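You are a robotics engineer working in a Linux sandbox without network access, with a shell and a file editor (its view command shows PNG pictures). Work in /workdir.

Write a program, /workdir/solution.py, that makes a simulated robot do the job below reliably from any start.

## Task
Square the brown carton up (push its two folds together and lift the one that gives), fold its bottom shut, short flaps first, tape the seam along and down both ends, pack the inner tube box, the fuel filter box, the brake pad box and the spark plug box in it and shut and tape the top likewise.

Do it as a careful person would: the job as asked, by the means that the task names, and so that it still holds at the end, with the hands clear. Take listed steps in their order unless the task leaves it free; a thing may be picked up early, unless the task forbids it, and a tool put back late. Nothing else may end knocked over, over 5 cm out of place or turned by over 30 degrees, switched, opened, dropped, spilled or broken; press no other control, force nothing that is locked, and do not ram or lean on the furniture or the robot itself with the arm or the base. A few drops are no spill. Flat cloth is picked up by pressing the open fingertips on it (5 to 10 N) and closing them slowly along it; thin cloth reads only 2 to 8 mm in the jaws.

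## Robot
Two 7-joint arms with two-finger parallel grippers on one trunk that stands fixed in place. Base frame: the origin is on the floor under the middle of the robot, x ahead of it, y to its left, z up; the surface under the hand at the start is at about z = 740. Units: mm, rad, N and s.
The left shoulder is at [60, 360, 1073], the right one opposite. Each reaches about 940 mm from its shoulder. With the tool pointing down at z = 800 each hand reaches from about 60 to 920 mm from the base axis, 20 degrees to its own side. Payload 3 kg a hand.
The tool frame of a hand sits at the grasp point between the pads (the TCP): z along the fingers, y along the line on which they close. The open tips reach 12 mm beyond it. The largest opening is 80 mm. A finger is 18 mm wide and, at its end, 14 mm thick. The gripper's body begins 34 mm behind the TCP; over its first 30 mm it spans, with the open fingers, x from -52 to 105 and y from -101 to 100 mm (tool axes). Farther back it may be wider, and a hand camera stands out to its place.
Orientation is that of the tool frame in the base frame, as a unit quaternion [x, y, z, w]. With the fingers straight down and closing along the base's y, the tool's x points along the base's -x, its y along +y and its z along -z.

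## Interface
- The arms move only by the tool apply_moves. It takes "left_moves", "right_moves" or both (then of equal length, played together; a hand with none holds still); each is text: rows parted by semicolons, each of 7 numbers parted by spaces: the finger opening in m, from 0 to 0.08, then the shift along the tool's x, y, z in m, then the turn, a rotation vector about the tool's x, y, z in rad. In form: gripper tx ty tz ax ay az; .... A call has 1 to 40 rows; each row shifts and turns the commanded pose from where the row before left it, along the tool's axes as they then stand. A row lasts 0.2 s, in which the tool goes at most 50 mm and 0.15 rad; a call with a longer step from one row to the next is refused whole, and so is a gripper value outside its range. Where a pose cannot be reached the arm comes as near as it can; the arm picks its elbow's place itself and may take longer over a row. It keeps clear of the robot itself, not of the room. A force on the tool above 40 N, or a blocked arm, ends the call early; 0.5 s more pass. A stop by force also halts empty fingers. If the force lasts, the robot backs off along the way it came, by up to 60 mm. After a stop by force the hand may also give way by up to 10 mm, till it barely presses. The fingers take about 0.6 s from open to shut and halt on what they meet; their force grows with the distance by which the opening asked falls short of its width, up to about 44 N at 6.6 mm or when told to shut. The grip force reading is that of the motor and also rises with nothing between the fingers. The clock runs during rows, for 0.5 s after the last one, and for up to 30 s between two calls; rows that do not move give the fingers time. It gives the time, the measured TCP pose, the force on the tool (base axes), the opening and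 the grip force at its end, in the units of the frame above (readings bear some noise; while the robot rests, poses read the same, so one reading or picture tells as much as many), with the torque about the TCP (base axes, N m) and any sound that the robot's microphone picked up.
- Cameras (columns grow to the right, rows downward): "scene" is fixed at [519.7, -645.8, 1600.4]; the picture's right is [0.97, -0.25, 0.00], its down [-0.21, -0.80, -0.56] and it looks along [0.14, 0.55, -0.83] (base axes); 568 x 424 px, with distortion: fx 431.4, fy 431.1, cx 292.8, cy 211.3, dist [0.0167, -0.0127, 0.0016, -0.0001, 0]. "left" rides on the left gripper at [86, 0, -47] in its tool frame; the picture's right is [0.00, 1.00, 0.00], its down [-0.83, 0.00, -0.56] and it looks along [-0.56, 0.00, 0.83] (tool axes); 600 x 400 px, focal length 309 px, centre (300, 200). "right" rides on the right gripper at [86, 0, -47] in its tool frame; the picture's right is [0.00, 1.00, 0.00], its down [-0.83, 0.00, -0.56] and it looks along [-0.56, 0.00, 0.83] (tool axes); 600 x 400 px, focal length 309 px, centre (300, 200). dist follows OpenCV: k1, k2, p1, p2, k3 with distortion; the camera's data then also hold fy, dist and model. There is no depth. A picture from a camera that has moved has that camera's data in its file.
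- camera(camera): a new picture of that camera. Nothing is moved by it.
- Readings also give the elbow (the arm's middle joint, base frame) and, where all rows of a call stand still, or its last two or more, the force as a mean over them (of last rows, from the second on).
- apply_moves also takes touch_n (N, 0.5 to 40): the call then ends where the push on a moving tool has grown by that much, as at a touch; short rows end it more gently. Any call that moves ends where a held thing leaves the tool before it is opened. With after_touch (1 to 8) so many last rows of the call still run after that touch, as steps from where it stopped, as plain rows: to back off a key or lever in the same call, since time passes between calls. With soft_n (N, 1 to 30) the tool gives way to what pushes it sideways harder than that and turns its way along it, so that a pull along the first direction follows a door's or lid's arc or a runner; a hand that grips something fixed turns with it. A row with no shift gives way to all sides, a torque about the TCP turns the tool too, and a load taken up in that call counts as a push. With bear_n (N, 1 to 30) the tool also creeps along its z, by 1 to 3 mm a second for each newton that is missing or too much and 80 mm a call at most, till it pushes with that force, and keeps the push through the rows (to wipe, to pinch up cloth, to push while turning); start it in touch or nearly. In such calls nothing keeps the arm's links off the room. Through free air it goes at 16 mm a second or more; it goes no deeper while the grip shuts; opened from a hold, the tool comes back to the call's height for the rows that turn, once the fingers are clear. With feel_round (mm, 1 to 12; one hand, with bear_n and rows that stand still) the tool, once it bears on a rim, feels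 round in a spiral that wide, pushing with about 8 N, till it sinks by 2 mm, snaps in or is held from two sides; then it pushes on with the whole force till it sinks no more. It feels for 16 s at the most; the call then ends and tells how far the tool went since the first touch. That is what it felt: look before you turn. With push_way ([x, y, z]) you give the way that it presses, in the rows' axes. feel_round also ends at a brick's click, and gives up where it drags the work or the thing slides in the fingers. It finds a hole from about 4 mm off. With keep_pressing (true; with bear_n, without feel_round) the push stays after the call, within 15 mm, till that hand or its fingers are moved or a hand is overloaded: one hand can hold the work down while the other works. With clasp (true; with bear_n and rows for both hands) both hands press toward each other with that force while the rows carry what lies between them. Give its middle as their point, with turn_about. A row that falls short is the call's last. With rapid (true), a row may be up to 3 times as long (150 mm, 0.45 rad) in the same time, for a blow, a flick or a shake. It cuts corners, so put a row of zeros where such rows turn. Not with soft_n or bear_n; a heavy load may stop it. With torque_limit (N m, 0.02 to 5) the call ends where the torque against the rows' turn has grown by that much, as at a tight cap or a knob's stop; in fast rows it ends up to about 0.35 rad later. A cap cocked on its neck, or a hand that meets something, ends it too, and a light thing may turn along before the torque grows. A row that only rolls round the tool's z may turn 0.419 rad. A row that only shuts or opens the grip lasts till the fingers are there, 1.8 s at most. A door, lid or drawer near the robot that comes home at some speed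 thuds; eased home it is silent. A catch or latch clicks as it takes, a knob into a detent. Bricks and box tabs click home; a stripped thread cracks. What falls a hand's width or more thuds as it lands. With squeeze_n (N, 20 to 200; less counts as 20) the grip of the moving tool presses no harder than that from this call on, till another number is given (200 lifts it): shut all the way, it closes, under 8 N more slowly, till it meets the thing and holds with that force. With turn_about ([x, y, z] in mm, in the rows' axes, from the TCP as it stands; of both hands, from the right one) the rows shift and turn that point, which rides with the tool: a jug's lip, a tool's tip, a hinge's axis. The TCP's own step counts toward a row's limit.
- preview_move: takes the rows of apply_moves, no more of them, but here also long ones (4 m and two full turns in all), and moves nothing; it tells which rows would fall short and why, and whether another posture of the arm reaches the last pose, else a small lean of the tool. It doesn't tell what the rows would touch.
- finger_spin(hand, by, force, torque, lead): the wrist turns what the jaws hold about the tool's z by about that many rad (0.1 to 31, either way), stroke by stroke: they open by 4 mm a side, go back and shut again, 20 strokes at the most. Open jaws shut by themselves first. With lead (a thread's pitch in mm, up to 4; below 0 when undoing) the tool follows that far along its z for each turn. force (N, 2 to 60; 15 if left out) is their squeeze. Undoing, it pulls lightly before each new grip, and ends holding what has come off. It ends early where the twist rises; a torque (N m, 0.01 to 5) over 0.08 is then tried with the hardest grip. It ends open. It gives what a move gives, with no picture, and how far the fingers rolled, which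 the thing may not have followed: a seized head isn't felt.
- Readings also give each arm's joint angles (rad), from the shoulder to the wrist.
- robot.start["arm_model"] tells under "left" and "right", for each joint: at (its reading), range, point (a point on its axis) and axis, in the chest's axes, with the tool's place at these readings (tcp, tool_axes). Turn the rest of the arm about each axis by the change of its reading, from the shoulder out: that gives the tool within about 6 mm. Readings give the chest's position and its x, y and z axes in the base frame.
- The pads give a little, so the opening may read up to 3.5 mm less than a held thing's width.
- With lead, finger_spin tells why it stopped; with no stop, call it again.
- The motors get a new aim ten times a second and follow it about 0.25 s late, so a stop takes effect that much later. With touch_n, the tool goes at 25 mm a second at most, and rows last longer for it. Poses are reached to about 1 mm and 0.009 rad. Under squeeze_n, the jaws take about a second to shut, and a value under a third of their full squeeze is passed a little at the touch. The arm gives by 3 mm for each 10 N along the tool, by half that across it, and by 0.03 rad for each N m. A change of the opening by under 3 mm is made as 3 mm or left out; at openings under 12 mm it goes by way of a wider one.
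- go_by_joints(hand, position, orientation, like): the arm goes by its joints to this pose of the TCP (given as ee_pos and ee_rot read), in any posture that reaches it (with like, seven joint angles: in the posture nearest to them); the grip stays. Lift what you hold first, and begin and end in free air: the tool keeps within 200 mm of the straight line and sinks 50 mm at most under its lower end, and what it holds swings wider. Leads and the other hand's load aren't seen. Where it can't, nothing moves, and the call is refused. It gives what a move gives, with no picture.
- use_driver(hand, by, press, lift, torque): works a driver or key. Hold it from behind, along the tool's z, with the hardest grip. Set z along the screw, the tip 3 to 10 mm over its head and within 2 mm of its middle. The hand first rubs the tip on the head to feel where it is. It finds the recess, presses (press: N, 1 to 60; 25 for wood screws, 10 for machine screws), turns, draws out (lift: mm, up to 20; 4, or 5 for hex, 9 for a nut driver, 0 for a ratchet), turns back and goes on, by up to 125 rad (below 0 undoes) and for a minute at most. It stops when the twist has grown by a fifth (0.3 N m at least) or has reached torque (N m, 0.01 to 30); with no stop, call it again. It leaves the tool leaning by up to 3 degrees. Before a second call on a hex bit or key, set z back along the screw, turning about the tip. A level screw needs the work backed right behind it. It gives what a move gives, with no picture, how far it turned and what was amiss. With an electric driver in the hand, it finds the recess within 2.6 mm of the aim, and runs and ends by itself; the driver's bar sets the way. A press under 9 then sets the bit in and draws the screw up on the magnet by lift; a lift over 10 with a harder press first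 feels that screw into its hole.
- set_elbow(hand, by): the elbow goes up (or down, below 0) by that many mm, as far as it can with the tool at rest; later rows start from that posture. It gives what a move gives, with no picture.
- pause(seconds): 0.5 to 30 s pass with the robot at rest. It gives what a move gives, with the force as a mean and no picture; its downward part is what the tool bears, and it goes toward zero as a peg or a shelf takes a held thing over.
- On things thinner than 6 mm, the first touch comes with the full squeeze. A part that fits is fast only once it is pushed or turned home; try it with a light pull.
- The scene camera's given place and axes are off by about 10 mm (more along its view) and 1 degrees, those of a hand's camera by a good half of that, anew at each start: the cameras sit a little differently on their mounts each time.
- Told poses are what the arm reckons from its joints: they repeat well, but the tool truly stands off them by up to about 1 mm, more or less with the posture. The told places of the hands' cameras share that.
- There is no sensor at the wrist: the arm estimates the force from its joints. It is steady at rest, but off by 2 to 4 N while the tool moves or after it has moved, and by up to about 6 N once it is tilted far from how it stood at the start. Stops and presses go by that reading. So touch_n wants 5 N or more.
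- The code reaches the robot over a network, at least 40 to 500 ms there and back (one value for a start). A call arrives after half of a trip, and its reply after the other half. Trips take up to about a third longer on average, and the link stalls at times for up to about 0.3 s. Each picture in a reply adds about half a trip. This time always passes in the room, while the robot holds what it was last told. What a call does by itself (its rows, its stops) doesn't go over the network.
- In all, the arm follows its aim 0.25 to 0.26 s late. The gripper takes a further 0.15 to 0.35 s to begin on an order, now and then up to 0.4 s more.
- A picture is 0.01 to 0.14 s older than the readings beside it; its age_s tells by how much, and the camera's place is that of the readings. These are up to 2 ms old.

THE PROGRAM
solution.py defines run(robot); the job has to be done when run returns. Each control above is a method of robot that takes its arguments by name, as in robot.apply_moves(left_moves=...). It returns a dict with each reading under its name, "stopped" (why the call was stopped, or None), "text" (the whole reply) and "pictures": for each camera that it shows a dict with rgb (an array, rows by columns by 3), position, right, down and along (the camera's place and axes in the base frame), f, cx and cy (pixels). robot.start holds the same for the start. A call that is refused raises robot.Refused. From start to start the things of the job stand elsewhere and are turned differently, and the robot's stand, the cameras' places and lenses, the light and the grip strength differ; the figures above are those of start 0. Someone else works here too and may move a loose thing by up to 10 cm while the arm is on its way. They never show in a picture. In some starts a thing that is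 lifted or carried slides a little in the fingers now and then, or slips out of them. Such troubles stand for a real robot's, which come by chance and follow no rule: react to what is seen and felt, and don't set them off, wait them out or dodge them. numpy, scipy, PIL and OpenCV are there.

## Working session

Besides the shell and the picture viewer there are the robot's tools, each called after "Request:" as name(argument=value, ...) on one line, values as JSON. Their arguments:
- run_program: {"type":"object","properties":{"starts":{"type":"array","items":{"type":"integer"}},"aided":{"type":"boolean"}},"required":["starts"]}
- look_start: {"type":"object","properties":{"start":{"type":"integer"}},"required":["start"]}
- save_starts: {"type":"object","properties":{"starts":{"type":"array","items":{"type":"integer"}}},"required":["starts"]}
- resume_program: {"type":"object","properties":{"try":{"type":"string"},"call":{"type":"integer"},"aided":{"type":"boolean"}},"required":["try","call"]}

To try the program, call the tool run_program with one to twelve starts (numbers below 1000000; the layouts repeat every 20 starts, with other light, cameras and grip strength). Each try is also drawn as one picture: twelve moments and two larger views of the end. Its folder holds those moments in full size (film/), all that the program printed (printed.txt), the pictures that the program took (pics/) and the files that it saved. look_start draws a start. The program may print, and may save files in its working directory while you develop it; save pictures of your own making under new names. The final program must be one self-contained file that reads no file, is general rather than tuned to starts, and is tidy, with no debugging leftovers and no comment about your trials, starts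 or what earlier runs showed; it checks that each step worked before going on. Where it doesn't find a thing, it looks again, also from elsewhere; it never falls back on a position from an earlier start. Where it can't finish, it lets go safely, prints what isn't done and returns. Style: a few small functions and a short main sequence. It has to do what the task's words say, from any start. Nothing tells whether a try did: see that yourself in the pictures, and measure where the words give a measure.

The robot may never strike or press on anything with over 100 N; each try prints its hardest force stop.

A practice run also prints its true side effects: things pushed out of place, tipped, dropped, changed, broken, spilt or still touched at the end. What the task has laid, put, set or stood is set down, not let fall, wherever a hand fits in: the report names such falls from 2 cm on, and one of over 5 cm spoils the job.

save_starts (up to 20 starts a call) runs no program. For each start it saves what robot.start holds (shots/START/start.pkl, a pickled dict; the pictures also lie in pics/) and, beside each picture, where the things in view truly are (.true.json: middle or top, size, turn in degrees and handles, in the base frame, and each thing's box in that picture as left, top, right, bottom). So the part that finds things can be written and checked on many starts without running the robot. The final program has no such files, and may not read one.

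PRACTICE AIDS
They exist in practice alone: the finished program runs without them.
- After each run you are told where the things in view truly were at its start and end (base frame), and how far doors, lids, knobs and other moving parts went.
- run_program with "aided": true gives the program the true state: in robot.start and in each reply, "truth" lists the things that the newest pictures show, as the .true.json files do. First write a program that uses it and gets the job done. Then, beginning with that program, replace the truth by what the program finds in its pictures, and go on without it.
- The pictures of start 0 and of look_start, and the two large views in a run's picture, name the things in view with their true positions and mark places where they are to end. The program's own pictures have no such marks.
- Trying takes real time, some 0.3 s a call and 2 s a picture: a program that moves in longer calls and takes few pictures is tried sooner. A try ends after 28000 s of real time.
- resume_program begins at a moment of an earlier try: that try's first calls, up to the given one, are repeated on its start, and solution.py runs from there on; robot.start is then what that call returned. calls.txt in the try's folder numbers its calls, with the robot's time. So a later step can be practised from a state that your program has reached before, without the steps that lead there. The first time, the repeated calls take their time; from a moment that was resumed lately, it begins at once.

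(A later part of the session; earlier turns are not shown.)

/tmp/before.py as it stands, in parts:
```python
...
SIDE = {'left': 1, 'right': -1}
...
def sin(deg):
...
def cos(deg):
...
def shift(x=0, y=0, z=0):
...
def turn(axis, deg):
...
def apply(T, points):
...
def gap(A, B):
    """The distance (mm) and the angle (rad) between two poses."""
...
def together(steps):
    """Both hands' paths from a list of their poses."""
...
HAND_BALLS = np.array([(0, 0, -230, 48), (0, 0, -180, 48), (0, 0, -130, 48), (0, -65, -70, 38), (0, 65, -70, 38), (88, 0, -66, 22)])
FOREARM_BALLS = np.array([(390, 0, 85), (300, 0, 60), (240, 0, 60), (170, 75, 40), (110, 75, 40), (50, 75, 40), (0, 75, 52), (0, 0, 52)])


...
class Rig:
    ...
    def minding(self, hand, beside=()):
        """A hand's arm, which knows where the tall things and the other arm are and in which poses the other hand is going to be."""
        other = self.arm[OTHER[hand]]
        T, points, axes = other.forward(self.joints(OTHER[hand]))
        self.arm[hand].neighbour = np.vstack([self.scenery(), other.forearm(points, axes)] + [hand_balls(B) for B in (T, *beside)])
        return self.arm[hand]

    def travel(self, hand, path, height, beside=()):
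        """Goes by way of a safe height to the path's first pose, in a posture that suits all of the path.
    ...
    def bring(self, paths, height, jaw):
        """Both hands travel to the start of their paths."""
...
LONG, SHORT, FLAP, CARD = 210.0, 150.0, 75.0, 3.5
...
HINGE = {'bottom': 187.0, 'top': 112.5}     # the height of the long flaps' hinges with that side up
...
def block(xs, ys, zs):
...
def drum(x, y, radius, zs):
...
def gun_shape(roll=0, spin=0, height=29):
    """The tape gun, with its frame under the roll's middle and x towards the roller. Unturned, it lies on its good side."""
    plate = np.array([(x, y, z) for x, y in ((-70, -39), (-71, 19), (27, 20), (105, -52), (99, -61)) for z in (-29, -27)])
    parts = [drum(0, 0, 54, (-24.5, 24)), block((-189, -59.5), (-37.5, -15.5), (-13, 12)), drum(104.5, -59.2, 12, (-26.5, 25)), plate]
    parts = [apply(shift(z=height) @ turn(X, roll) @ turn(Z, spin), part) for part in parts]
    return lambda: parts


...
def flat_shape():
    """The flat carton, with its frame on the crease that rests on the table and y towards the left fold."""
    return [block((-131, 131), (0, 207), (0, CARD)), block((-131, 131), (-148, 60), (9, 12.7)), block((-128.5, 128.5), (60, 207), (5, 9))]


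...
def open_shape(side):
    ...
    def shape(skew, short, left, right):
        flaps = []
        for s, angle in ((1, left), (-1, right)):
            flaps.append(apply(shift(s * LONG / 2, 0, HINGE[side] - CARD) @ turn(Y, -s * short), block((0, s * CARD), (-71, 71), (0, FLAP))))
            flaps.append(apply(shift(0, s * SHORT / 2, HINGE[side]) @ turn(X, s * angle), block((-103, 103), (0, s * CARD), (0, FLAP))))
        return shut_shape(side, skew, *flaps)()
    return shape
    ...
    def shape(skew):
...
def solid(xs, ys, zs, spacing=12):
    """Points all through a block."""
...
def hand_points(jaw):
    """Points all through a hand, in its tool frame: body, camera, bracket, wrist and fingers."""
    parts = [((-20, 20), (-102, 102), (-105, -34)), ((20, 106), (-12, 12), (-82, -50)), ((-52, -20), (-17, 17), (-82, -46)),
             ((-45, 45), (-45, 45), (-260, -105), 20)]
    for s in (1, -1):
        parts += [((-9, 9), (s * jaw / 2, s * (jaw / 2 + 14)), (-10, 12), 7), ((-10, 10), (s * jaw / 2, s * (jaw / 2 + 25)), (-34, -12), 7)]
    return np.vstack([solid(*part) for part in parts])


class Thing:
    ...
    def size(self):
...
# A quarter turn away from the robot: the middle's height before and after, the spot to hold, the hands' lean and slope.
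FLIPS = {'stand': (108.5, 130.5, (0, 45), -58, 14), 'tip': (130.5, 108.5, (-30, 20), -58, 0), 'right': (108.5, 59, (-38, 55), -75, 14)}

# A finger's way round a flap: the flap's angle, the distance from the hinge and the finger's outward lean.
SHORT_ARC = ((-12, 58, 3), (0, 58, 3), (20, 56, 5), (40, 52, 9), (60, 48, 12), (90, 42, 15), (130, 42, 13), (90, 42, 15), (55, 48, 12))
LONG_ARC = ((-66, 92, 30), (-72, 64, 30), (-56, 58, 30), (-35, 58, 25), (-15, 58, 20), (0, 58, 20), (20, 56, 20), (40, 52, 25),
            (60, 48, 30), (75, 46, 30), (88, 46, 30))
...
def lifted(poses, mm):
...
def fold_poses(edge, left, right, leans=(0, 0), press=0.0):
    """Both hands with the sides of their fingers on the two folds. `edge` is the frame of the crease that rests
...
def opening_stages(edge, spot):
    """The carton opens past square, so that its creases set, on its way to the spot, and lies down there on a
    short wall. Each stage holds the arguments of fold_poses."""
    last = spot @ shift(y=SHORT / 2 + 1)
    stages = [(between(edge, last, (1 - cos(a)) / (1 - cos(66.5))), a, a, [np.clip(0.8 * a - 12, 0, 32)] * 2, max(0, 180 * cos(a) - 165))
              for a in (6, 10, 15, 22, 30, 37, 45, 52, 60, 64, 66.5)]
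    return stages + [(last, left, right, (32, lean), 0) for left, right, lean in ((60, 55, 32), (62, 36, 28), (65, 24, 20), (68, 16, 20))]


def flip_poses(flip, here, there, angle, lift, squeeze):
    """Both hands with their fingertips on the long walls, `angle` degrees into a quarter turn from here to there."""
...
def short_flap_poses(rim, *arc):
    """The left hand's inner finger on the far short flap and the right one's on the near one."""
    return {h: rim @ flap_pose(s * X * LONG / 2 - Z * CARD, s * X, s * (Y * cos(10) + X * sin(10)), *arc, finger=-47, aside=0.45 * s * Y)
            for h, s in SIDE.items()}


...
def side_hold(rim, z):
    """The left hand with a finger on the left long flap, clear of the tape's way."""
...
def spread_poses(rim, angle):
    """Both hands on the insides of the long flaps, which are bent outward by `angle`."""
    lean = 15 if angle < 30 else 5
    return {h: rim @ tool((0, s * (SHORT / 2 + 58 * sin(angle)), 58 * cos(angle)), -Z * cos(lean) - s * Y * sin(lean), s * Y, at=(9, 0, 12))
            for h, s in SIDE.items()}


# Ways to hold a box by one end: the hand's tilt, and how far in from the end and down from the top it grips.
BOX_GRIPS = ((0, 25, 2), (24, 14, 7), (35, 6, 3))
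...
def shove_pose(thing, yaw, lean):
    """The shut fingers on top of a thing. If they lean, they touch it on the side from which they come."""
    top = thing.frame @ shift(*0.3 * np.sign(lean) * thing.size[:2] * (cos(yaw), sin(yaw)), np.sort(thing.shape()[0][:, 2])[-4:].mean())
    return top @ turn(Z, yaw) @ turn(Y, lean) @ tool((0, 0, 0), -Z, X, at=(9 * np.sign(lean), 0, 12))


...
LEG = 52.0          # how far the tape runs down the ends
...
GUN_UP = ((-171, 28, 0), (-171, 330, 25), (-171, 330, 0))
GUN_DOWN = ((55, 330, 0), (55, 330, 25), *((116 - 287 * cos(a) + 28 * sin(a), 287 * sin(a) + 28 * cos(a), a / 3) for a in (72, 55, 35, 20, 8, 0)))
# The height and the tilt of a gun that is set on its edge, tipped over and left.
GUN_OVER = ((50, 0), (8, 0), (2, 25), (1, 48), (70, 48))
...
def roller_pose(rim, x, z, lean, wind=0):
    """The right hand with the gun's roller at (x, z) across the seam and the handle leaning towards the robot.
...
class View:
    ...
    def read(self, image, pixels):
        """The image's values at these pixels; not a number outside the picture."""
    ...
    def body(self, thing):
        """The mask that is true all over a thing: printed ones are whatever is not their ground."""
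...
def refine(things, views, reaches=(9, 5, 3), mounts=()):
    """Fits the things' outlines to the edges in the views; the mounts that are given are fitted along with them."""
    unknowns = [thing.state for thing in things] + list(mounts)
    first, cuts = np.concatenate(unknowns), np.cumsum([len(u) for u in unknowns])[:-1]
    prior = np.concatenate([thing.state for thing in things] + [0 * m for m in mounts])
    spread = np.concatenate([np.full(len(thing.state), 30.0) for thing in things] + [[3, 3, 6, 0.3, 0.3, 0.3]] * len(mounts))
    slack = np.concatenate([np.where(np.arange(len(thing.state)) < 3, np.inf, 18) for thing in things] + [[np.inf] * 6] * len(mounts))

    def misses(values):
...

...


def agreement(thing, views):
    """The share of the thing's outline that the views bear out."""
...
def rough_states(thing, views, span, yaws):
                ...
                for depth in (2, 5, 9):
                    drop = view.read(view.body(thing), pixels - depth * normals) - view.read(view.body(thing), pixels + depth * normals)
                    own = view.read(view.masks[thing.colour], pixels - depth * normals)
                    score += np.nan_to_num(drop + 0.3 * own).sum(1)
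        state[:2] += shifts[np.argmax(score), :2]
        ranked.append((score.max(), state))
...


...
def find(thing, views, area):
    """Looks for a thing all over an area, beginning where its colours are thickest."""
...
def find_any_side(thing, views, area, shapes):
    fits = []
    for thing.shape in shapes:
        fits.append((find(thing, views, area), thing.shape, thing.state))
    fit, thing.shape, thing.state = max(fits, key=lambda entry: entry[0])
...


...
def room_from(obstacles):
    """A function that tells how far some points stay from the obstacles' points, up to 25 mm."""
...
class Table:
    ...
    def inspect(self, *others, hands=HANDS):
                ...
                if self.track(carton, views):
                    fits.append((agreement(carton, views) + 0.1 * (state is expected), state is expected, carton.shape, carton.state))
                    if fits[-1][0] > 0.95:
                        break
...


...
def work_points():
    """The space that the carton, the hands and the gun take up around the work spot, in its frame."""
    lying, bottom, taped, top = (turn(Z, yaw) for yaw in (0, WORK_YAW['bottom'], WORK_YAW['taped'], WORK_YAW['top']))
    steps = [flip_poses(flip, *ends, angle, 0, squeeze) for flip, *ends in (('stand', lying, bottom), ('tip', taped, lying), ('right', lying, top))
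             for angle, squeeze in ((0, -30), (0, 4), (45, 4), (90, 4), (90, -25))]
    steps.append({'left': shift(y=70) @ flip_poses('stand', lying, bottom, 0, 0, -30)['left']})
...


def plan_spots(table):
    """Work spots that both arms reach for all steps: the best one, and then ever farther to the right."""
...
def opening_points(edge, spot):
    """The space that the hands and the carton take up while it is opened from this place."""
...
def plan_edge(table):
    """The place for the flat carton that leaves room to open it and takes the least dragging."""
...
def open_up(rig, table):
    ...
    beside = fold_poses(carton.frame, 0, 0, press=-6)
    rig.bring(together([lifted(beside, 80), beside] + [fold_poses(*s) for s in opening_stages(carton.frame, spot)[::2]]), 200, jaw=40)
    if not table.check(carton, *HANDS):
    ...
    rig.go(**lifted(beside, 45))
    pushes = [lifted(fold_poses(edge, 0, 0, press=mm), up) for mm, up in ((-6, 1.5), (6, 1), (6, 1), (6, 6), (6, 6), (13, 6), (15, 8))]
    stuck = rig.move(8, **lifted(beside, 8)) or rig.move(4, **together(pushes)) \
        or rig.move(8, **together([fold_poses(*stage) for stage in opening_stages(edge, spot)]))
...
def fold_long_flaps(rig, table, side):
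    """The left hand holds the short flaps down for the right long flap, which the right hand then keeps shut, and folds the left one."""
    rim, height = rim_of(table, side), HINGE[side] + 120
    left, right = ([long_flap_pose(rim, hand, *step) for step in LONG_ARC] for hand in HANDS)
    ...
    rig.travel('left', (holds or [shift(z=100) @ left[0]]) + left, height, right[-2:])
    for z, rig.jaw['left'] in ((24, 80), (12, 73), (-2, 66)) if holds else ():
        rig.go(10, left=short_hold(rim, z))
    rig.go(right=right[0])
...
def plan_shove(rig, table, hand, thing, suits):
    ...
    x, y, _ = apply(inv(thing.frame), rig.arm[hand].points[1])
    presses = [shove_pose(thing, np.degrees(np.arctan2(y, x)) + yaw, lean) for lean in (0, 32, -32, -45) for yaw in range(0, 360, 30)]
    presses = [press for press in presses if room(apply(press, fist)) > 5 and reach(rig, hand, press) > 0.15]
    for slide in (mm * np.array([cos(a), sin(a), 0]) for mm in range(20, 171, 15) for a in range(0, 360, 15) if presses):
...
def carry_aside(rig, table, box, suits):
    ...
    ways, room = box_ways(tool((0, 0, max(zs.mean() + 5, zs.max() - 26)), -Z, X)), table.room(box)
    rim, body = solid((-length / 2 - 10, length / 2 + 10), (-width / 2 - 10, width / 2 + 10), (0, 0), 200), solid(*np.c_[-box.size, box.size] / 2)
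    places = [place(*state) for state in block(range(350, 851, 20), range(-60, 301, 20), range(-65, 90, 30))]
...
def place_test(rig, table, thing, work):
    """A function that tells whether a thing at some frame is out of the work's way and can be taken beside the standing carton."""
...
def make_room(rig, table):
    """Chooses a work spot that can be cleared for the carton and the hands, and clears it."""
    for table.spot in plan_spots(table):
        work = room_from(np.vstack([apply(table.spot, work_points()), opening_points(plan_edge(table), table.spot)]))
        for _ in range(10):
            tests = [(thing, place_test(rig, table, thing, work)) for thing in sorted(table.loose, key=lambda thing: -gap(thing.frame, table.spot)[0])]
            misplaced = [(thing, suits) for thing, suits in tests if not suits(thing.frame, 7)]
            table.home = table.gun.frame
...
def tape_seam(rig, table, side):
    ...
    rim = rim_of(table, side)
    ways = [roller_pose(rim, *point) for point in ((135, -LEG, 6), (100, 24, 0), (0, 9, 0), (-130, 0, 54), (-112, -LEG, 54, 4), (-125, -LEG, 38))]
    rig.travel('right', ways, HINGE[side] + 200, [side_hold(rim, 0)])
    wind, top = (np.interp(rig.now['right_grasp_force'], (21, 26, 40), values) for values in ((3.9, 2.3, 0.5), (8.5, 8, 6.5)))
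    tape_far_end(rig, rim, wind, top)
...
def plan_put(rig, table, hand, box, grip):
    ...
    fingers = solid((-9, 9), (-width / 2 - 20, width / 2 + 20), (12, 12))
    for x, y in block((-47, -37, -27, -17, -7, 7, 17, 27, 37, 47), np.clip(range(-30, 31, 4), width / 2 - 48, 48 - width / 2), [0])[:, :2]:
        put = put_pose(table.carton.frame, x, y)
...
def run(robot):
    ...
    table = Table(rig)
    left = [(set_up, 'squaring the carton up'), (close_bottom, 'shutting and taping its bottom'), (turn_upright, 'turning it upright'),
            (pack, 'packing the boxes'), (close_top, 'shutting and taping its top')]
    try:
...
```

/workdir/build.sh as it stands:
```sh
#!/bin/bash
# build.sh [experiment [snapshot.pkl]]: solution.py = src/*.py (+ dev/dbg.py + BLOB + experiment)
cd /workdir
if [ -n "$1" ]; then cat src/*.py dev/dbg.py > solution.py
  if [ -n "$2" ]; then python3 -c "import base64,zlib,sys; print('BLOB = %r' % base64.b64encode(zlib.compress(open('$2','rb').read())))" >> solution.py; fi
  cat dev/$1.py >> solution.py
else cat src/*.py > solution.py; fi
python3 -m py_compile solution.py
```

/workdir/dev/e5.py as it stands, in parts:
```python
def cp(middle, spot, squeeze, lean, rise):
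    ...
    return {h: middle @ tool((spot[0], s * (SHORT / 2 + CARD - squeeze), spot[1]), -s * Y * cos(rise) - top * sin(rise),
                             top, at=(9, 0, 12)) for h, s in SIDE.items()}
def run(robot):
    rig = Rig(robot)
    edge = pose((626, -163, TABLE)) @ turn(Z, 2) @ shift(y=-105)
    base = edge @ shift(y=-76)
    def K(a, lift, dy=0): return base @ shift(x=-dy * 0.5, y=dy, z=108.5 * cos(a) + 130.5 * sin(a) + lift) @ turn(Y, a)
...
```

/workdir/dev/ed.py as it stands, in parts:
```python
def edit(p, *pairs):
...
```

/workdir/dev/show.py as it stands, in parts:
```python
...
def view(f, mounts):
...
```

```bash
cd /workdir && python3 - <<'E'
exec(open('/workdir/dev/ed.py').read())
edit('a_core.py',
 ("(170, 75, 40), (110, 75, 40), (50, 75, 40), (0, 75, 52), (0, 0, 52)])", "(170, 75, 40), (110, 75, 40), (50, 75, 40),\n                          (0, 75, 52), (0, 0, 52)])"),
 ('''"""A hand's arm, which knows where the tall things and the other arm are and in which poses the other hand is going to be."""''',
  '''"""A hand's arm, which knows where the tall things and the other arm are and where the other hand is going to be."""'''))
edit('b_things.py',
 ("(-13, 12)), drum(104.5", "(-13, 12)),\n             drum(104.5"),
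 ("(9, 12.7)), block((-128.5", "(9, 12.7)),\n            block((-128.5"),
 ("""            flaps.append(apply(shift(s * LONG / 2, 0, HINGE[side] - CARD) @ turn(Y, -s * short), block((0, s * CARD), (-71, 71), (0, FLAP))))
            flaps.append(apply(shift(0, s * SHORT / 2, HINGE[side]) @ turn(X, s * angle), block((-103, 103), (0, s * CARD), (0, FLAP))))
""", """            short_hinge, long_hinge = shift(s * LONG / 2, 0, HINGE[side] - CARD), shift(0, s * SHORT / 2, HINGE[side])
            flaps.append(apply(short_hinge @ turn(Y, -s * short), block((0, s * CARD), (-71, 71), (0, FLAP))))
            flaps.append(apply(long_hinge @ turn(X, s * angle), block((-103, 103), (0, s * CARD), (0, FLAP))))
"""),
 ("(-10, 12), 7), ((-10, 10)", "(-10, 12), 7),\n                  ((-10, 10)"))
edit('c_poses.py',
 ("FLIPS = {'stand': (108.5, 130.5, (0, 45), -58, 14), 'tip': (130.5, 108.5, (-30, 20), -58, 0), 'right'", "FLIPS = {'stand': (108.5, 130.5, (0, 45), -58, 14),\n         'tip': (130.5, 108.5, (-30, 20), -58, 0),\n         'right'"),
 ("(130, 42, 13), (90, 42, 15)", "(130, 42, 13),\n             (90, 42, 15)"),
 ("[np.clip(0.8 * a - 12, 0, 32)] * 2, max(0, 180 * cos(a) - 165))\n              for a", "[np.clip(0.8 * a - 12, 0, 32)] * 2,\n               max(0, 180 * cos(a) - 165)) for a"),
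 ("    return stages + [(last, left, right, (32, lean), 0) for left, right, lean in ((60, 55, 32), (62, 36, 28), (65, 24, 20), (68, 16, 20))]",
  "    lying_down = (60, 55, 32), (62, 36, 28), (65, 24, 20), (68, 16, 20)\n    return stages + [(last, left, right, (32, lean), 0) for left, right, lean in lying_down]"),
 ("*arc, finger=-47, aside=0.45 * s * Y)\n            for h, s", "*arc,\n                               finger=-47, aside=0.45 * s * Y) for h, s"),
 ("s * Y, at=(9, 0, 12))\n            for h, s in SIDE.items()}\n\n\n# Ways", "s * Y,\n                          at=(9, 0, 12)) for h, s in SIDE.items()}\n\n\n# Ways"),
 ("    top = thing.frame @ shift(*0.3 * np.sign(lean) * thing.size[:2] * (cos(yaw), sin(yaw)), np.sort(thing.shape()[0][:, 2])[-4:].mean())",
  "    height = np.sort(thing.shape()[0][:, 2])[-4:].mean()\n    top = thing.frame @ shift(*0.3 * np.sign(lean) * thing.size[:2] * (cos(yaw), sin(yaw)), height)"),
 ("(55, 330, 25), *((116", "(55, 330, 25),\n            *((116"))
edit('d_vision.py',
 ("for thing in things] + [[np.inf] * 6] * len(mounts))", "for thing in things]\n                           + [[np.inf] * 6] * len(mounts))"),
 ("""                    drop = view.read(view.body(thing), pixels - depth * normals) - view.read(view.body(thing), pixels + depth * normals)
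                    own = view.read(view.masks[thing.colour], pixels - depth * normals)
                    score += np.nan_to_num(drop + 0.3 * own).sum(1)
""", """                    inside, outside = pixels - depth * normals, pixels + depth * normals
                    drop = view.read(view.body(thing), inside) - view.read(view.body(thing), outside)
                    score += np.nan_to_num(drop + 0.3 * view.read(view.masks[thing.colour], inside)).sum(1)
"""),
 ("""    for thing.shape in shapes:
        fits.append((find(thing, views, area), thing.shape, thing.state))""", """    for shape in shapes:
        thing.shape = shape
        fits.append((find(thing, views, area), shape, thing.state))"""))
edit('e_table.py',
 ("""                    fits.append((agreement(carton, views) + 0.1 * (state is expected), state is expected, carton.shape, carton.state))
""", """                    well = state is expected
                    fits.append((agreement(carton, views) + 0.1 * well, well, carton.shape, carton.state))
"""),
 ("    steps = [flip_poses(flip, *ends, angle, 0, squeeze) for flip, *ends in (('stand', lying, bottom), ('tip', taped, lying), ('right', lying, top))\n",
  "    flips = ('stand', lying, bottom), ('tip', taped, lying), ('right', lying, top)\n    steps = [flip_poses(flip, *ends, angle, 0, squeeze) for flip, *ends in flips\n"))
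edit('f_carton.py',
 ("    rig.bring(together([lifted(beside, 80), beside] + [fold_poses(*s) for s in opening_stages(carton.frame, spot)[::2]]), 200, jaw=40)",
  "    way = [fold_poses(*stage) for stage in opening_stages(carton.frame, spot)[::2]]\n    rig.bring(together([lifted(beside, 80), beside] + way), 200, jaw=40)"),
 ("press=mm), up) for mm, up in ((-6", "press=mm), up)\n              for mm, up in ((-6"),
 ('which the right hand then keeps shut, and folds the left one."""', 'which the right hand then keeps shut,\n    and folds the left one."""'),
 ("""    for z, rig.jaw['left'] in ((24, 80), (12, 73), (-2, 66)) if holds else ():
""", """    for z, jaw in ((24, 80), (12, 73), (-2, 66)) if holds else ():
        rig.jaw['left'] = jaw
"""))
edit('g_take.py',
 ("+ yaw, lean) for lean in (0, 32", "+ yaw, lean)\n               for lean in (0, 32"),
 ("    rim, body = solid((-length / 2 - 10, length / 2 + 10), (-width / 2 - 10, width / 2 + 10), (0, 0), 200), solid(*np.c_[-box.size, box.size] / 2)",
  "    rim = solid((-length / 2 - 10, length / 2 + 10), (-width / 2 - 10, width / 2 + 10), (0, 0), 200)\n    body = solid(*np.c_[-box.size, box.size] / 2)"),
 ("""    for table.spot in plan_spots(table):
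        work = room_from(np.vstack([apply(table.spot, work_points()), opening_points(plan_edge(table), table.spot)]))
""", """    for spot in plan_spots(table):
        table.spot = spot
        work = room_from(np.vstack([apply(spot, work_points()), opening_points(plan_edge(table), spot)]))
"""),
 ("""            tests = [(thing, place_test(rig, table, thing, work)) for thing in sorted(table.loose, key=lambda thing: -gap(thing.frame, table.spot)[0])]
""", """            things = sorted(table.loose, key=lambda thing: -gap(thing.frame, spot)[0])
            tests = [(thing, place_test(rig, table, thing, work)) for thing in things]
"""))
edit('h_tape.py',
 ("""    ways = [roller_pose(rim, *point) for point in ((135, -LEG, 6), (100, 24, 0), (0, 9, 0), (-130, 0, 54), (-112, -LEG, 54, 4), (-125, -LEG, 38))]
    rig.travel('right', ways, HINGE[side] + 200, [side_hold(rim, 0)])
""", """    way = (135, -LEG, 6), (100, 24, 0), (0, 9, 0), (-130, 0, 54), (-112, -LEG, 54, 4), (-125, -LEG, 38)
    rig.travel('right', [roller_pose(rim, *point) for point in way], HINGE[side] + 200, [side_hold(rim, 0)])
"""))
edit('i_pack.py',
 ("    for x, y in block((-47, -37, -27, -17, -7, 7, 17, 27, 37, 47), np.clip(range(-30, 31, 4), width / 2 - 48, 48 - width / 2), [0])[:, :2]:",
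  "    lanes = np.clip(range(-30, 31, 4), width / 2 - 48, 48 - width / 2)\n    for x, y, _ in block((-47, -37, -27, -17, -7, 7, 17, 27, 37, 47), lanes, [0]):"))
edit('j_main.py',
 ("""(close_bottom, 'shutting and taping its bottom'), (turn_upright, 'turning it upright'),
            (pack,""", """(close_bottom, 'shutting and taping its bottom'),
            (turn_upright, 'turning it upright'), (pack,"""))
E
./build.sh && awk 'length > 132 {print FILENAME": "FNR": "length}' src/*.py; diff /tmp/before.py solution.py | grep -c '^>' ; cat dev/all.sh; time dev/all.sh 2>&1 | tail -24 | cut -c1-170
```

```text
64
cd /workdir; (timeout 280 python3 -u dev/t7.py q 0 1 2 3 4 5 6 7 8 9 > /tmp/a.txt 2>&1 & timeout 280 python3 -u dev/t7.py q 10 11 12 13 14 15 16 17 18 19 > /tmp/b.txt 2>&1; wait); cat /tmp/a.txt /tmp/b.txt | cut -c1-150 | sed 's/^ *//; s/  */ /g' | uniq | tr '\n' ';' | sed 's/layout/\nL/g' | cut -c1-600
bash: line 877: dev/all.sh: Permission denied
real	0m0.002s
user	0m0.003s
sys	0m0.000s
```

```bash
cd /workdir && time bash dev/all.sh 2>&1 | tail -24 | cut -c1-230; ./build.sh; cat src/*.py | cmp - solution.py && echo clean
```

```text
L 0;shove spark [47 82];spot [ 550 -201] 4s;
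L 1;spot [ 550 -201] 1s;
L 2;shove tape [ 0 -50];spot [ 550 -201] 3s;
L 3;shove tape [ 9 -33];shove inner [20 0];shove fuel [62 16];shove brake [56 56];spot [ 550 -201] 12s;drag [-15. 0. 0.];
L 4;shove spark [-25 43];shove brake [20 0];spot [ 550 -201] 5s;
L 5;shove tape [-25 -43];spot [ 550 -201] 3s;drag [ 15. -15. 0.];SWING right call 245 clear 43 sink 23;
L 6;shove brake [12 48];spot [ 590 -163] 3s;
L 7;spot [ 550 -201] 1s;
L 8;spot [ 550 -201] 1s;drag [-15. 15. 0.];
L 9;shove spark [82 47];shove inner [106 28];spot [ 550 -201] 5s;drag [-30. 0. 0.];
L 10;shove inner [ 91 -24];spot [ 550 -201] 4s;
L 11;shove tape [ 9 -33];shove brake [-9 33];shove inner [56 56];shove spark [ 70 121];spot [ 550 -201] 12s;drag [-15. 15. 0.];!! pack_box brake pad box t=546 ease (0.03, 'l201') near (25, 'hand', 'fore', 204) room (25, 'l195') ho
L 12;spot [ 550 -201] 1s;
L 13;shove tape [ 17 -30];spot [ 550 -201] 7s;drag [ 0. 15. 0.];!! square_up t= 69 ease (0.5, 'l11') near (135, 'fore', 'fore', 10) room (3, 'l12') hops 0;
L 14;shove inner [56 32];shove fuel [ 9 33];carry spark [770 100 -35];spot [ 580 -173] 13s;
L 15;spot [ 530 -218] 1s;drag [15. 0. 0.];!! pack_box brake pad box t=475 ease (0.01, 'l178') near (35, 'hand', 'fore', 181) room (25, 'l172') hops 1;
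L 16;shove inner [14 14];shove spark [-10 17];carry spark [451 -77 -86];shove spark [-20 77];spot [ 550 -201] 12s;
L 17;spot [ 550 -201] 1s;drag [-15. 0. 0.];!! pack_box brake pad box t=478 ease (0.03, 'l173') near (68, 'hand', 'fore', 179) room (25, 'l173') hops 1;
L 18;shove inner [ 0 95];shove spark [149 40];shove inner [10 17];spot [ 550 -201] 8s;drag [-30. 15. -0.];
L 19;spot [ 550 -201] 1s;
clean
real	3m19.052s
user	6m8.963s
sys	0m2.453s
```

```bash
cd /workdir && cp -r src old/src_130 && cp solution.py old/solution_130.py
```

```text
(no output)
```

Request:
run_program(starts=[400,401,402,403,404,405])

```text
start 400: the program ran to its end; ended at 713 s after 350 calls; force stops 0; side effects: inner tube box was let fall 2 cm into its place; picture: runs/130_start400/film.png
truly, at the start (base frame, mm): brown carton middle [620.0, -205.0, 742.0], turned -90.0 degrees; inner tube box middle [756.0, -29.0, 762.0], turned 101.0 degrees; brown carton inside top [570.0, -205.0, 818.0], turned -90.0 degrees; fuel filter box middle [791.0, 84.0, 760.0], turned -20.0 degrees; brake pad box middle [574.0, 94.0, 751.0], turned 46.0 degrees; spark plug box middle [586.0, -43.0, 753.0], turned 57.0 degrees; brown carton back bottom flap middle [526.0, -355.0, 751.0], turned to 0.0 degrees (shut 90.0, open 0.0); brown carton back wall middle [620.0, -355.0, 751.0], turned to 178.0 degrees (shut 90.0, open 0.0); brown carton right bottom flap middle [530.0, -385.0, 744.0], turned to -0.0 degrees (shut 90.0, open 0.0); brown carton front bottom flap middle [526.0, -205.0, 742.0], turned to 0.0 degrees (shut 90.0, open 0.0); brown carton left bottom flap middle [530.0, -175.0, 748.0], turned to 0.0 degrees (shut 90.0, open 0.0); brown carton right wall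 middle [620.0, -385.0, 744.0], turned to 2.0 degrees (shut 90.0, open 0.0); brown carton left wall middle [620.0, -175.0, 748.0], turned to 2.0 degrees (shut 90.0, open 0.0); brown carton back top flap middle [714.0, -355.0, 751.0], turned to 0.0 degrees (shut 90.0, open 0.0); brown carton right top flap middle [710.0, -385.0, 744.0], turned to -0.0 degrees (shut 90.0, open 0.0); brown carton front top flap middle [714.0, -205.0, 742.0], turned to 0.0 degrees (shut 90.0, open 0.0)
truly, at the end (base frame, mm): brown carton middle [504.0, -132.0, 797.0], turned 29.0 degrees; brown carton front top flap middle [523.0, -165.0, 853.0], turned to 90.3 degrees (shut 90.0, open 0.0); brown carton back top flap middle [566.0, -229.0, 853.0], turned to 90.3 degrees (shut 90.0, open 0.0); brown carton back wall middle [585.0, -263.0, 797.0], turned to 92.6 degrees (shut 90.0, open 0.0); blue tape gun middle [645.0, -585.0, 769.0], turned 10.0 degrees; brown carton right top flap middle [605.0, -165.0, 849.0], turned to 90.0 degrees (shut 90.0, open 0.0); brown carton left top flap middle [484.0, -230.0, 849.0], turned to 90.0 degrees (shut 90.0, open 0.0); brown carton right wall middle [637.0, -145.0, 797.0], turned to 87.4 degrees (shut 90.0, open 0.0); brown carton left wall middle [452.0, -250.0, 797.0], turned to 87.4 degrees (shut 90.0, open 0.0); leaflet middle [989.0, -280.0, 873.0], turned -90.0 degrees
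truly, parts that move: brown carton back bottom flap turns from 90 (shut) to 0 (open) degrees: 0 at the start, -55.1 to 90.1 on the way, 90 at the end; brown carton back wall turns from 90 (shut) to 0 (open) degrees: 178 at the start, 58.3 to 178 on the way, 92.6 at the end; brown carton right bottom flap turns from 90 (shut) to 0 (open) degrees: -0 at the start, -0 to 90 on the way, 89.7 at the end; brown carton front bottom flap turns from 90 (shut) to 0 (open) degrees: 0 at the start, -55.3 to 90.4 on the way, 90 at the end; brown carton left bottom flap turns from 90 (shut) to 0 (open) degrees: 0 at the start, 0 to 90 on the way, 89.7 at the end; brown carton right wall turns from 90 (shut) to 0 (open) degrees: 2 at the start, 2 to 121.7 on the way, 87.4 at the end; brown carton left wall turns from 90 (shut) to 0 (open) degrees: 2 at the start, 2 to 121.7 on the way, 87.4 at the end; brown carton back top flap turns from 90 (shut) to 0 (open) degrees: 0 at the start, -84.1 to 90.3 on the way, 90.3 at the end
The spark plug box: stopped in row 8 (left hand): the held thing left the tool; the commanded pose is now the measured one.
Trying again: the spark plug box is not in the carton.

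start 401: the program ran to its end; ended at 1084 s after 484 calls; force stops 0; side effects: none; picture: runs/130_start401/film.png
truly, at the start (base frame, mm): brown carton middle [636.0, -125.0, 742.0], turned -59.0 degrees; inner tube box middle [682.0, 71.0, 762.0], turned 164.0 degrees; brown carton inside top [593.0, -151.0, 818.0], turned -59.0 degrees; fuel filter box middle [777.0, 184.0, 760.0], turned 27.0 degrees; brake pad box middle [548.0, 164.0, 751.0], turned -5.0 degrees; spark plug box middle [489.0, 73.0, 753.0], turned 83.0 degrees; brown carton left bottom flap middle [543.0, -146.0, 748.0], turned to 0.0 degrees (shut 90.0, open 0.0); brown carton front bottom flap middle [556.0, -174.0, 742.0], turned to 0.0 degrees (shut 90.0, open 0.0); brown carton left wall middle [620.0, -99.0, 748.0], turned to 2.0 degrees (shut 90.0, open 0.0); brown carton back bottom flap middle [634.0, -302.0, 751.0], turned to 0.0 degrees (shut 90.0, open 0.0); brown carton right bottom flap middle [653.0, -325.0, 744.0], turned to -0.0 degrees (shut 90.0, open 0.0); brown carton back wall middle [714.0, -253.0, 751.0], turned to 178.0 degrees (shut 90.0, open 0.0); brown carton left top flap middle [697.0, -52.0, 748.0], turned to 0.0 degrees (shut 90.0, open 0.0); brown carton front top flap middle [716.0, -76.0, 742.0], turned to 0.0 degrees (shut 90.0, open 0.0); brown carton back top flap middle [794.0, -204.0, 751.0], turned to 0.0 degrees (shut 90.0, open 0.0); blue tape gun middle [661.0, -525.0, 769.0], turned 30.0 degrees
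truly, at the end (base frame, mm): brown carton middle [504.0, -132.0, 797.0], turned 29.0 degrees; brown carton front top flap middle [522.0, -165.0, 853.0], turned to 90.3 degrees (shut 90.0, open 0.0); blue tape gun middle [664.0, -525.0, 769.0], turned 30.0 degrees; brown carton back top flap middle [565.0, -230.0, 853.0], turned to 90.3 degrees (shut 90.0, open 0.0); brown carton back wall middle [584.0, -263.0, 797.0], turned to 92.5 degrees (shut 90.0, open 0.0); brown carton right top flap middle [604.0, -166.0, 849.0], turned to 90.0 degrees (shut 90.0, open 0.0); brown carton left top flap middle [483.0, -229.0, 849.0], turned to 90.0 degrees (shut 90.0, open 0.0); brown carton right wall middle [637.0, -146.0, 797.0], turned to 87.5 degrees (shut 90.0, open 0.0); brown carton left wall middle [450.0, -249.0, 797.0], turned to 87.5 degrees (shut 90.0, open 0.0); brown carton front bottom flap middle [522.0, -165.0, 742.0], turned to 90.0 degrees (shut 90.0, open 0.0); leaflet middle [978.0, -226.0, 873.0], turned -92.0 degrees
truly, parts that move: brown carton left bottom flap turns from 90 (shut) to 0 (open) degrees: 0 at the start, 0 to 90 on the way, 89.7 at the end; brown carton front bottom flap turns from 90 (shut) to 0 (open) degrees: 0 at the start, -55.7 to 90.3 on the way, 90 at the end; brown carton left wall turns from 90 (shut) to 0 (open) degrees: 2 at the start, 2 to 122.4 on the way, 87.5 at the end; brown carton back bottom flap turns from 90 (shut) to 0 (open) degrees: 0 at the start, -55.5 to 90.1 on the way, 90 at the end; brown carton right bottom flap turns from 90 (shut) to 0 (open) degrees: -0 at the start, -0 to 90 on the way, 89.7 at the end; brown carton back wall turns from 90 (shut) to 0 (open) degrees: 178 at the start, 57.6 to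 178 on the way, 92.5 at the end; brown carton left top flap turns from 90 (shut) to 0 (open) degrees: 0 at the start, 0 to 90.2 on the way, 90 at the end; brown carton front top flap turns from 90 (shut) to 0 (open) degrees: 0 at the start, -87.3 to 90.3 on the way, 90.3 at the end
Shutting the bottom: stopped in row 6 (right hand): the held thing left the tool; the commanded pose is now the measured one.
The tape gun: cannot pick the tape gun up.
The tape gun: cannot pick the tape gun up.

start 402: the program ran to its end; ended at 851 s after 350 calls; force stops 1, the hardest at 40 N; side effects: inner tube box was let fall 2 cm into its place; fuel filter box was let fall 2 cm into its place; picture: runs/130_start402/film.png
truly, at the start (base frame, mm): brown carton middle [527.0, -66.0, 742.0], turned -93.0 degrees; inner tube box middle [639.0, 151.0, 762.0], turned 21.0 degrees; brown carton inside top [478.0, -63.0, 818.0], turned -93.0 degrees; fuel filter box middle [365.0, 144.0, 760.0], turned 107.0 degrees; brake pad box middle [503.0, 235.0, 751.0], turned 24.0 degrees; spark plug box middle [467.0, 138.0, 753.0], turned -35.0 degrees; brown carton back top flap middle [612.0, -221.0, 751.0], turned to 0.0 degrees (shut 90.0, open 0.0); brown carton back wall middle [518.0, -216.0, 751.0], turned to 178.0 degrees (shut 90.0, open 0.0); brown carton front top flap middle [621.0, -72.0, 742.0], turned to 0.0 degrees (shut 90.0, open 0.0); brown carton left top flap middle [619.0, -41.0, 748.0], turned to 0.0 degrees (shut 90.0, open 0.0); brown carton left wall middle [529.0, -36.0, 748.0], turned to 2.0 degrees (shut 90.0, open 0.0); brown carton back bottom flap middle [424.0, -210.0, 751.0], turned to 0.0 degrees (shut 90.0, open 0.0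); brown carton front bottom flap middle [433.0, -60.0, 742.0], turned to 0.0 degrees (shut 90.0, open 0.0); brown carton left bottom flap middle [439.0, -31.0, 748.0], turned to 0.0 degrees (shut 90.0, open 0.0); leaflet middle [869.0, -82.0, 873.0], turned -101.0 degrees; blue tape gun middle [553.0, -452.0, 769.0], turned 0.0 degrees
truly, at the end (base frame, mm): brown carton middle [507.0, -130.0, 797.0], turned 29.0 degrees; blue tape gun middle [554.0, -452.0, 769.0], turned 0.0 degrees; brown carton front top flap middle [525.0, -164.0, 853.0], turned to 90.3 degrees (shut 90.0, open 0.0); brown carton back top flap middle [568.0, -228.0, 853.0], turned to 90.3 degrees (shut 90.0, open 0.0); brown carton back wall middle [586.0, -262.0, 797.0], turned to 92.6 degrees (shut 90.0, open 0.0); brown carton right top flap middle [608.0, -165.0, 849.0], turned to 90.0 degrees (shut 90.0, open 0.0); brown carton left top flap middle [486.0, -228.0, 849.0], turned to 90.0 degrees (shut 90.0, open 0.0); brown carton right wall middle [641.0, -145.0, 797.0], turned to 87.4 degrees (shut 90.0, open 0.0); brown carton left wall middle [453.0, -247.0, 797.0], turned to 87.4 degrees (shut 90.0, open 0.0)
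truly, parts that move: brown carton back top flap turns from 90 (shut) to 0 (open) degrees: 0 at the start, -85.2 to 90.3 on the way, 90.3 at the end; brown carton back wall turns from 90 (shut) to 0 (open) degrees: 178 at the start, 74.7 to 178 on the way, 92.6 at the end; brown carton front top flap turns from 90 (shut) to 0 (open) degrees: 0 at the start, -87.9 to 90.3 on the way, 90.3 at the end; brown carton left top flap turns from 90 (shut) to 0 (open) degrees: 0 at the start, 0 to 90 on the way, 90 at the end; brown carton left wall turns from 90 (shut) to 0 (open) degrees: 2 at the start, 2 to 105.3 on the way, 87.4 at the end; brown carton back bottom flap turns from 90 (shut) to 0 (open) degrees: 0 at the start, -54.6 to 90.3 on the way, 90 at the end; brown carton front bottom flap turns from 90 (shut) to 0 (open) degrees: 0 at the start, -55.8 to 90.3 on the way, 90 at the end; brown carton left bottom flap turns from 90 (shut) to 0 (open) degrees: 0 at the start, 0 to 90 on the way, 89.7 at the end
The brake pad box: stopped in row 14 (left hand): the held thing left the tool; the commanded pose is now the measured one.
Trying again: the brake pad box is not in the carton.
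Trying again: the brake pad box has not been gripped yet.

start 403: the program ran to its end; ended at 733 s after 369 calls; force stops 0; side effects: fuel filter box was let fall 2 cm into its place; picture: runs/130_start403/film.png
truly, at the start (base frame, mm): brown carton middle [577.0, -318.0, 742.0], turned -90.0 degrees; inner tube box middle [779.0, -122.0, 762.0], turned -40.0 degrees; brown carton inside top [527.0, -318.0, 818.0], turned -90.0 degrees; fuel filter box middle [542.0, -20.0, 760.0], turned -177.0 degrees; brake pad box middle [654.0, -117.0, 751.0], turned 27.0 degrees; spark plug box middle [763.0, 21.0, 753.0], turned 177.0 degrees; brown carton back bottom flap middle [482.0, -468.0, 751.0], turned to 0.0 degrees (shut 90.0, open 0.0); brown carton right bottom flap middle [485.0, -498.0, 744.0], turned to -0.0 degrees (shut 90.0, open 0.0); brown carton back wall middle [575.0, -468.0, 751.0], turned to 178.0 degrees (shut 90.0, open 0.0); brown carton right wall middle [575.0, -499.0, 744.0], turned to 2.0 degrees (shut 90.0, open 0.0); brown carton front bottom flap middle [483.0, -318.0, 742.0], turned to 0.0 degrees (shut 90.0, open 0.0); brown carton left bottom flap middle [487.0, -288.0, 748.0], turned to 0.0 degrees (shut 90.0, open 0.0); brown carton left wall middle [577.0, -288.0, 748.0], turned to 2.0 degrees (shut 90.0, open 0.0); brown carton back top flap middle [669.0, -469.0, 751.0], turned to 0.0 degrees (shut 90.0, open 0.0); brown carton front top flap middle [670.0, -319.0, 742.0], turned to 0.0 degrees (shut 90.0, open 0.0); brown carton left top flap middle [667.0, -289.0, 748.0], turned to 0.0 degrees (shut 90.0, open 0.0)
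truly, at the end (base frame, mm): brown carton middle [510.0, -133.0, 797.0], turned 28.0 degrees; brown carton front top flap middle [528.0, -166.0, 853.0], turned to 90.3 degrees (shut 90.0, open 0.0); brown carton back top flap middle [570.0, -231.0, 853.0], turned to 90.3 degrees (shut 90.0, open 0.0); brown carton back wall middle [587.0, -265.0, 797.0], turned to 92.6 degrees (shut 90.0, open 0.0); brown carton right top flap middle [610.0, -168.0, 849.0], turned to 90.0 degrees (shut 90.0, open 0.0); brown carton left top flap middle [487.0, -230.0, 849.0], turned to 90.0 degrees (shut 90.0, open 0.0); blue tape gun middle [653.0, -648.0, 769.0], turned 0.0 degrees; brown carton right wall middle [643.0, -149.0, 797.0], turned to 87.4 degrees (shut 90.0, open 0.0); brown carton left wall middle [454.0, -249.0, 797.0], turned to 87.4 degrees (shut 90.0, open 0.0); brown carton front bottom flap middle [528.0, -166.0, 742.0], turned to 90.0 degrees (shut 90.0, open 0.0); brown carton back bottom flap middle [570.0, -231.0, 742.0], turned to 90.0 degrees (shut 90.0, open 0.0); leaflet middle [1000.0, -359.0, 873.0], turned -94.0 degrees
truly, parts that move: brown carton back bottom flap turns from 90 (shut) to 0 (open) degrees: 0 at the start, -55.1 to 90.3 on the way, 90 at the end; brown carton right bottom flap turns from 90 (shut) to 0 (open) degrees: -0 at the start, -0 to 90.3 on the way, 89.7 at the end; brown carton back wall turns from 90 (shut) to 0 (open) degrees: 178 at the start, 73.5 to 178 on the way, 92.6 at the end; brown carton right wall turns from 90 (shut) to 0 (open) degrees: 2 at the start, 2 to 106.5 on the way, 87.4 at the end; brown carton front bottom flap turns from 90 (shut) to 0 (open) degrees: 0 at the start, -55.6 to 90.3 on the way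, 90 at the end; brown carton left bottom flap turns from 90 (shut) to 0 (open) degrees: 0 at the start, 0 to 90.1 on the way, 89.7 at the end; brown carton left wall turns from 90 (shut) to 0 (open) degrees: 2 at the start, 2 to 106.5 on the way, 87.4 at the end; brown carton back top flap turns from 90 (shut) to 0 (open) degrees: 0 at the start, -85.4 to 90.3 on the way, 90.3 at the end
The brake pad box: stopped in row 4 (left hand): the held thing left the tool; the commanded pose is now the measured one.
Trying again: the brake pad box is not in the carton.

start 404: the program ran to its end; ended at 665 s after 320 calls; force stops 0; side effects: inner tube box was let fall 2 cm into its place; fuel filter box was let fall 2 cm into its place; picture: runs/130_start404/film.png
truly, at the start (base frame, mm): brown carton middle [601.0, -184.0, 742.0], turned -85.0 degrees; inner tube box middle [624.0, 131.0, 762.0], turned -30.0 degrees; brown carton inside top [552.0, -189.0, 818.0], turned -85.0 degrees; fuel filter box middle [740.0, 121.0, 760.0], turned -82.0 degrees; brake pad box middle [500.0, 89.0, 751.0], turned 144.0 degrees; spark plug box middle [480.0, -20.0, 753.0], turned 87.0 degrees; brown carton back wall middle [615.0, -334.0, 751.0], turned to 178.0 degrees (shut 90.0, open 0.0); brown carton right wall middle [618.0, -364.0, 744.0], turned to 2.0 degrees (shut 90.0, open 0.0); brown carton back bottom flap middle [522.0, -342.0, 751.0], turned to 0.0 degrees (shut 90.0, open 0.0); brown carton right bottom flap middle [529.0, -372.0, 744.0], turned to -0.0 degrees (shut 90.0, open 0.0); brown carton back top flap middle [709.0, -325.0, 751.0], turned to 0.0 degrees (shut 90.0, open 0.0); brown carton front bottom flap middle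 [508.0, -193.0, 742.0], turned to 0.0 degrees (shut 90.0, open 0.0); brown carton left wall middle [598.0, -154.0, 748.0], turned to 2.0 degrees (shut 90.0, open 0.0); brown carton left bottom flap middle [509.0, -163.0, 748.0], turned to 0.0 degrees (shut 90.0, open 0.0); brown carton front top flap middle [694.0, -175.0, 742.0], turned to 0.0 degrees (shut 90.0, open 0.0); brown carton left top flap middle [688.0, -146.0, 748.0], turned to 0.0 degrees (shut 90.0, open 0.0)
truly, at the end (base frame, mm): brown carton middle [505.0, -130.0, 797.0], turned 28.0 degrees; brown carton front top flap middle [523.0, -163.0, 853.0], turned to 90.3 degrees (shut 90.0, open 0.0); brown carton back top flap middle [565.0, -228.0, 853.0], turned to 90.3 degrees (shut 90.0, open 0.0); brown carton back wall middle [583.0, -262.0, 797.0], turned to 92.6 degrees (shut 90.0, open 0.0); brown carton right top flap middle [605.0, -165.0, 849.0], turned to 90.0 degrees (shut 90.0, open 0.0); brown carton left top flap middle [483.0, -227.0, 849.0], turned to 90.0 degrees (shut 90.0, open 0.0); blue tape gun middle [765.0, -558.0, 769.0], turned -6.0 degrees; brown carton right wall middle [638.0, -145.0, 797.0], turned to 87.4 degrees (shut 90.0, open 0.0); brown carton left wall middle [450.0, -246.0, 797.0], turned to 87.4 degrees (shut 90.0, open 0.0); brown carton front bottom flap middle [523.0, -163.0, 742.0], turned to 90.0 degrees (shut 90.0, open 0.0); brown carton back bottom flap middle [565.0, -228.0, 742.0], turned to 90.0 degrees (shut 90.0, open 0.0)
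truly, parts that move: brown carton back wall turns from 90 (shut) to 0 (open) degrees: 178 at the start, 57.6 to 178 on the way, 92.6 at the end; brown carton right wall turns from 90 (shut) to 0 (open) degrees: 2 at the start, 2 to 122.4 on the way, 87.4 at the end; brown carton back bottom flap turns from 90 (shut) to 0 (open) degrees: 0 at the start, -55 to 90.3 on the way, 90 at the end; brown carton right bottom flap turns from 90 (shut) to 0 (open) degrees: -0 at the start, -0 to 90.1 on the way, 89.7 at the end; brown carton back top flap turns from 90 (shut) to 0 (open) degrees: 0 at the start, -85.8 to 90.3 on the way, 90.3 at the end; brown carton front bottom flap turns from 90 (shut) to 0 (open) degrees: 0 at the start, -55 to 90.4 on the way, 90 at the end; brown carton left wall turns from 90 (shut) to 0 (open) degrees: 2 at the start, 2 to 122.4 on the way, 87.4 at the end; brown carton left bottom flap turns from 90 (shut) to 0 (open) degrees: 0 at the start, 0 to 90.1 on the way, 89.7 at the end
Trying again: the fuel filter box has not been gripped yet.

start 405: the program ran to its end; ended at 635 s after 308 calls; force stops 0; side effects: none; picture: runs/130_start405/film.png
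truly, at the start (base frame, mm): brown carton middle [517.0, -75.0, 742.0], turned -78.0 degrees; inner tube box middle [607.0, 112.0, 762.0], turned -155.0 degrees; brown carton inside top [469.0, -85.0, 818.0], turned -78.0 degrees; fuel filter box middle [492.0, 211.0, 760.0], turned 97.0 degrees; brake pad box middle [426.0, 116.0, 751.0], turned -5.0 degrees; spark plug box middle [665.0, 220.0, 753.0], turned -109.0 degrees; brown carton back top flap middle [639.0, -203.0, 751.0], turned to 0.0 degrees (shut 90.0, open 0.0); brown carton back wall middle [548.0, -222.0, 751.0], turned to 178.0 degrees (shut 90.0, open 0.0); brown carton right top flap middle [642.0, -233.0, 744.0], turned to -0.0 degrees (shut 90.0, open 0.0); brown carton right wall middle [554.0, -251.0, 744.0], turned to 2.0 degrees (shut 90.0, open 0.0); brown carton front top flap middle [609.0, -56.0, 742.0], turned to 0.0 degrees (shut 90.0, open 0.0); brown carton back bottom flap middle [456.0, -241.0, 751.0], turned to 0.0 degrees (shut 90.0, open 0.0); brown carton right bottom flap middle [466.0, -269.0, 744.0], turned to -0.0 degrees (shut 90.0, open 0.0); brown carton left top flap middle [599.0, -27.0, 748.0], turned to 0.0 degrees (shut 90.0, open 0.0); brown carton left wall middle [511.0, -45.0, 748.0], turned to 2.0 degrees (shut 90.0, open 0.0); leaflet middle [876.0, -151.0, 873.0], turned -76.0 degrees
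truly, at the end (base frame, mm): brown carton middle [508.0, -129.0, 797.0], turned 27.0 degrees; brown carton front top flap middle [525.0, -163.0, 853.0], turned to 90.3 degrees (shut 90.0, open 0.0); blue tape gun middle [540.0, -479.0, 769.0], turned -4.0 degrees; brown carton back top flap middle [566.0, -228.0, 853.0], turned to 90.3 degrees (shut 90.0, open 0.0); brown carton back wall middle [584.0, -262.0, 797.0], turned to 92.5 degrees (shut 90.0, open 0.0); brown carton right top flap middle [608.0, -166.0, 849.0], turned to 90.0 degrees (shut 90.0, open 0.0); brown carton left top flap middle [484.0, -225.0, 849.0], turned to 90.0 degrees (shut 90.0, open 0.0); brown carton right wall middle [641.0, -147.0, 797.0], turned to 87.5 degrees (shut 90.0, open 0.0); brown carton left wall middle [451.0, -244.0, 797.0], turned to 87.5 degrees (shut 90.0, open 0.0); leaflet middle [876.0, -151.0, 873.0], turned -76.0 degrees
truly, parts that move: brown carton back top flap turns from 90 (shut) to 0 (open) degrees: 0 at the start, -84.8 to 90.3 on the way, 90.3 at the end; brown carton back wall turns from 90 (shut) to 0 (open) degrees: 178 at the start, 67.6 to 178 on the way, 92.5 at the end; brown carton right top flap turns from 90 (shut) to 0 (open) degrees: -0 at the start, -0 to 90 on the way, 90 at the end; brown carton right wall turns from 90 (shut) to 0 (open) degrees: 2 at the start, 2 to 112.4 on the way, 87.5 at the end; brown carton front top flap turns from 90 (shut) to 0 (open) degrees: 0 at the start, -85.3 to 90.3 on the way, 90.3 at the end; brown carton back bottom flap turns from 90 (shut) to 0 (open) degrees: 0 at the start, -54.4 to 90.2 on the way, 90 at the end; brown carton right bottom flap turns from 90 (shut) to 0 (open) degrees: -0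 at the start, -0 to 90 on the way, 89.7 at the end; brown carton left top flap turns from 90 (shut) to 0 (open) degrees: 0 at the start, 0 to 90 on the way, 90 at the end
```

```bash
cd /workdir; ls runs/130_start400 runs/130_start400/film; ls runs/130_start400/pics | wc -l; ls runs/130_start400/pics | tail -3
```

```text
runs/130_start400:
calls.txt
film
film.png
pics
printed.txt
solution.py

runs/130_start400/film:
00_0s.png
01_34s.png
02_64s.png
03_103s.png
04_134s.png
05_169s.png
06_215s.png
07_268s.png
08_336s.png
09_467s.png
10_580s.png
11_713s.png
136
396_left.png
397_right.json
397_right.png
```

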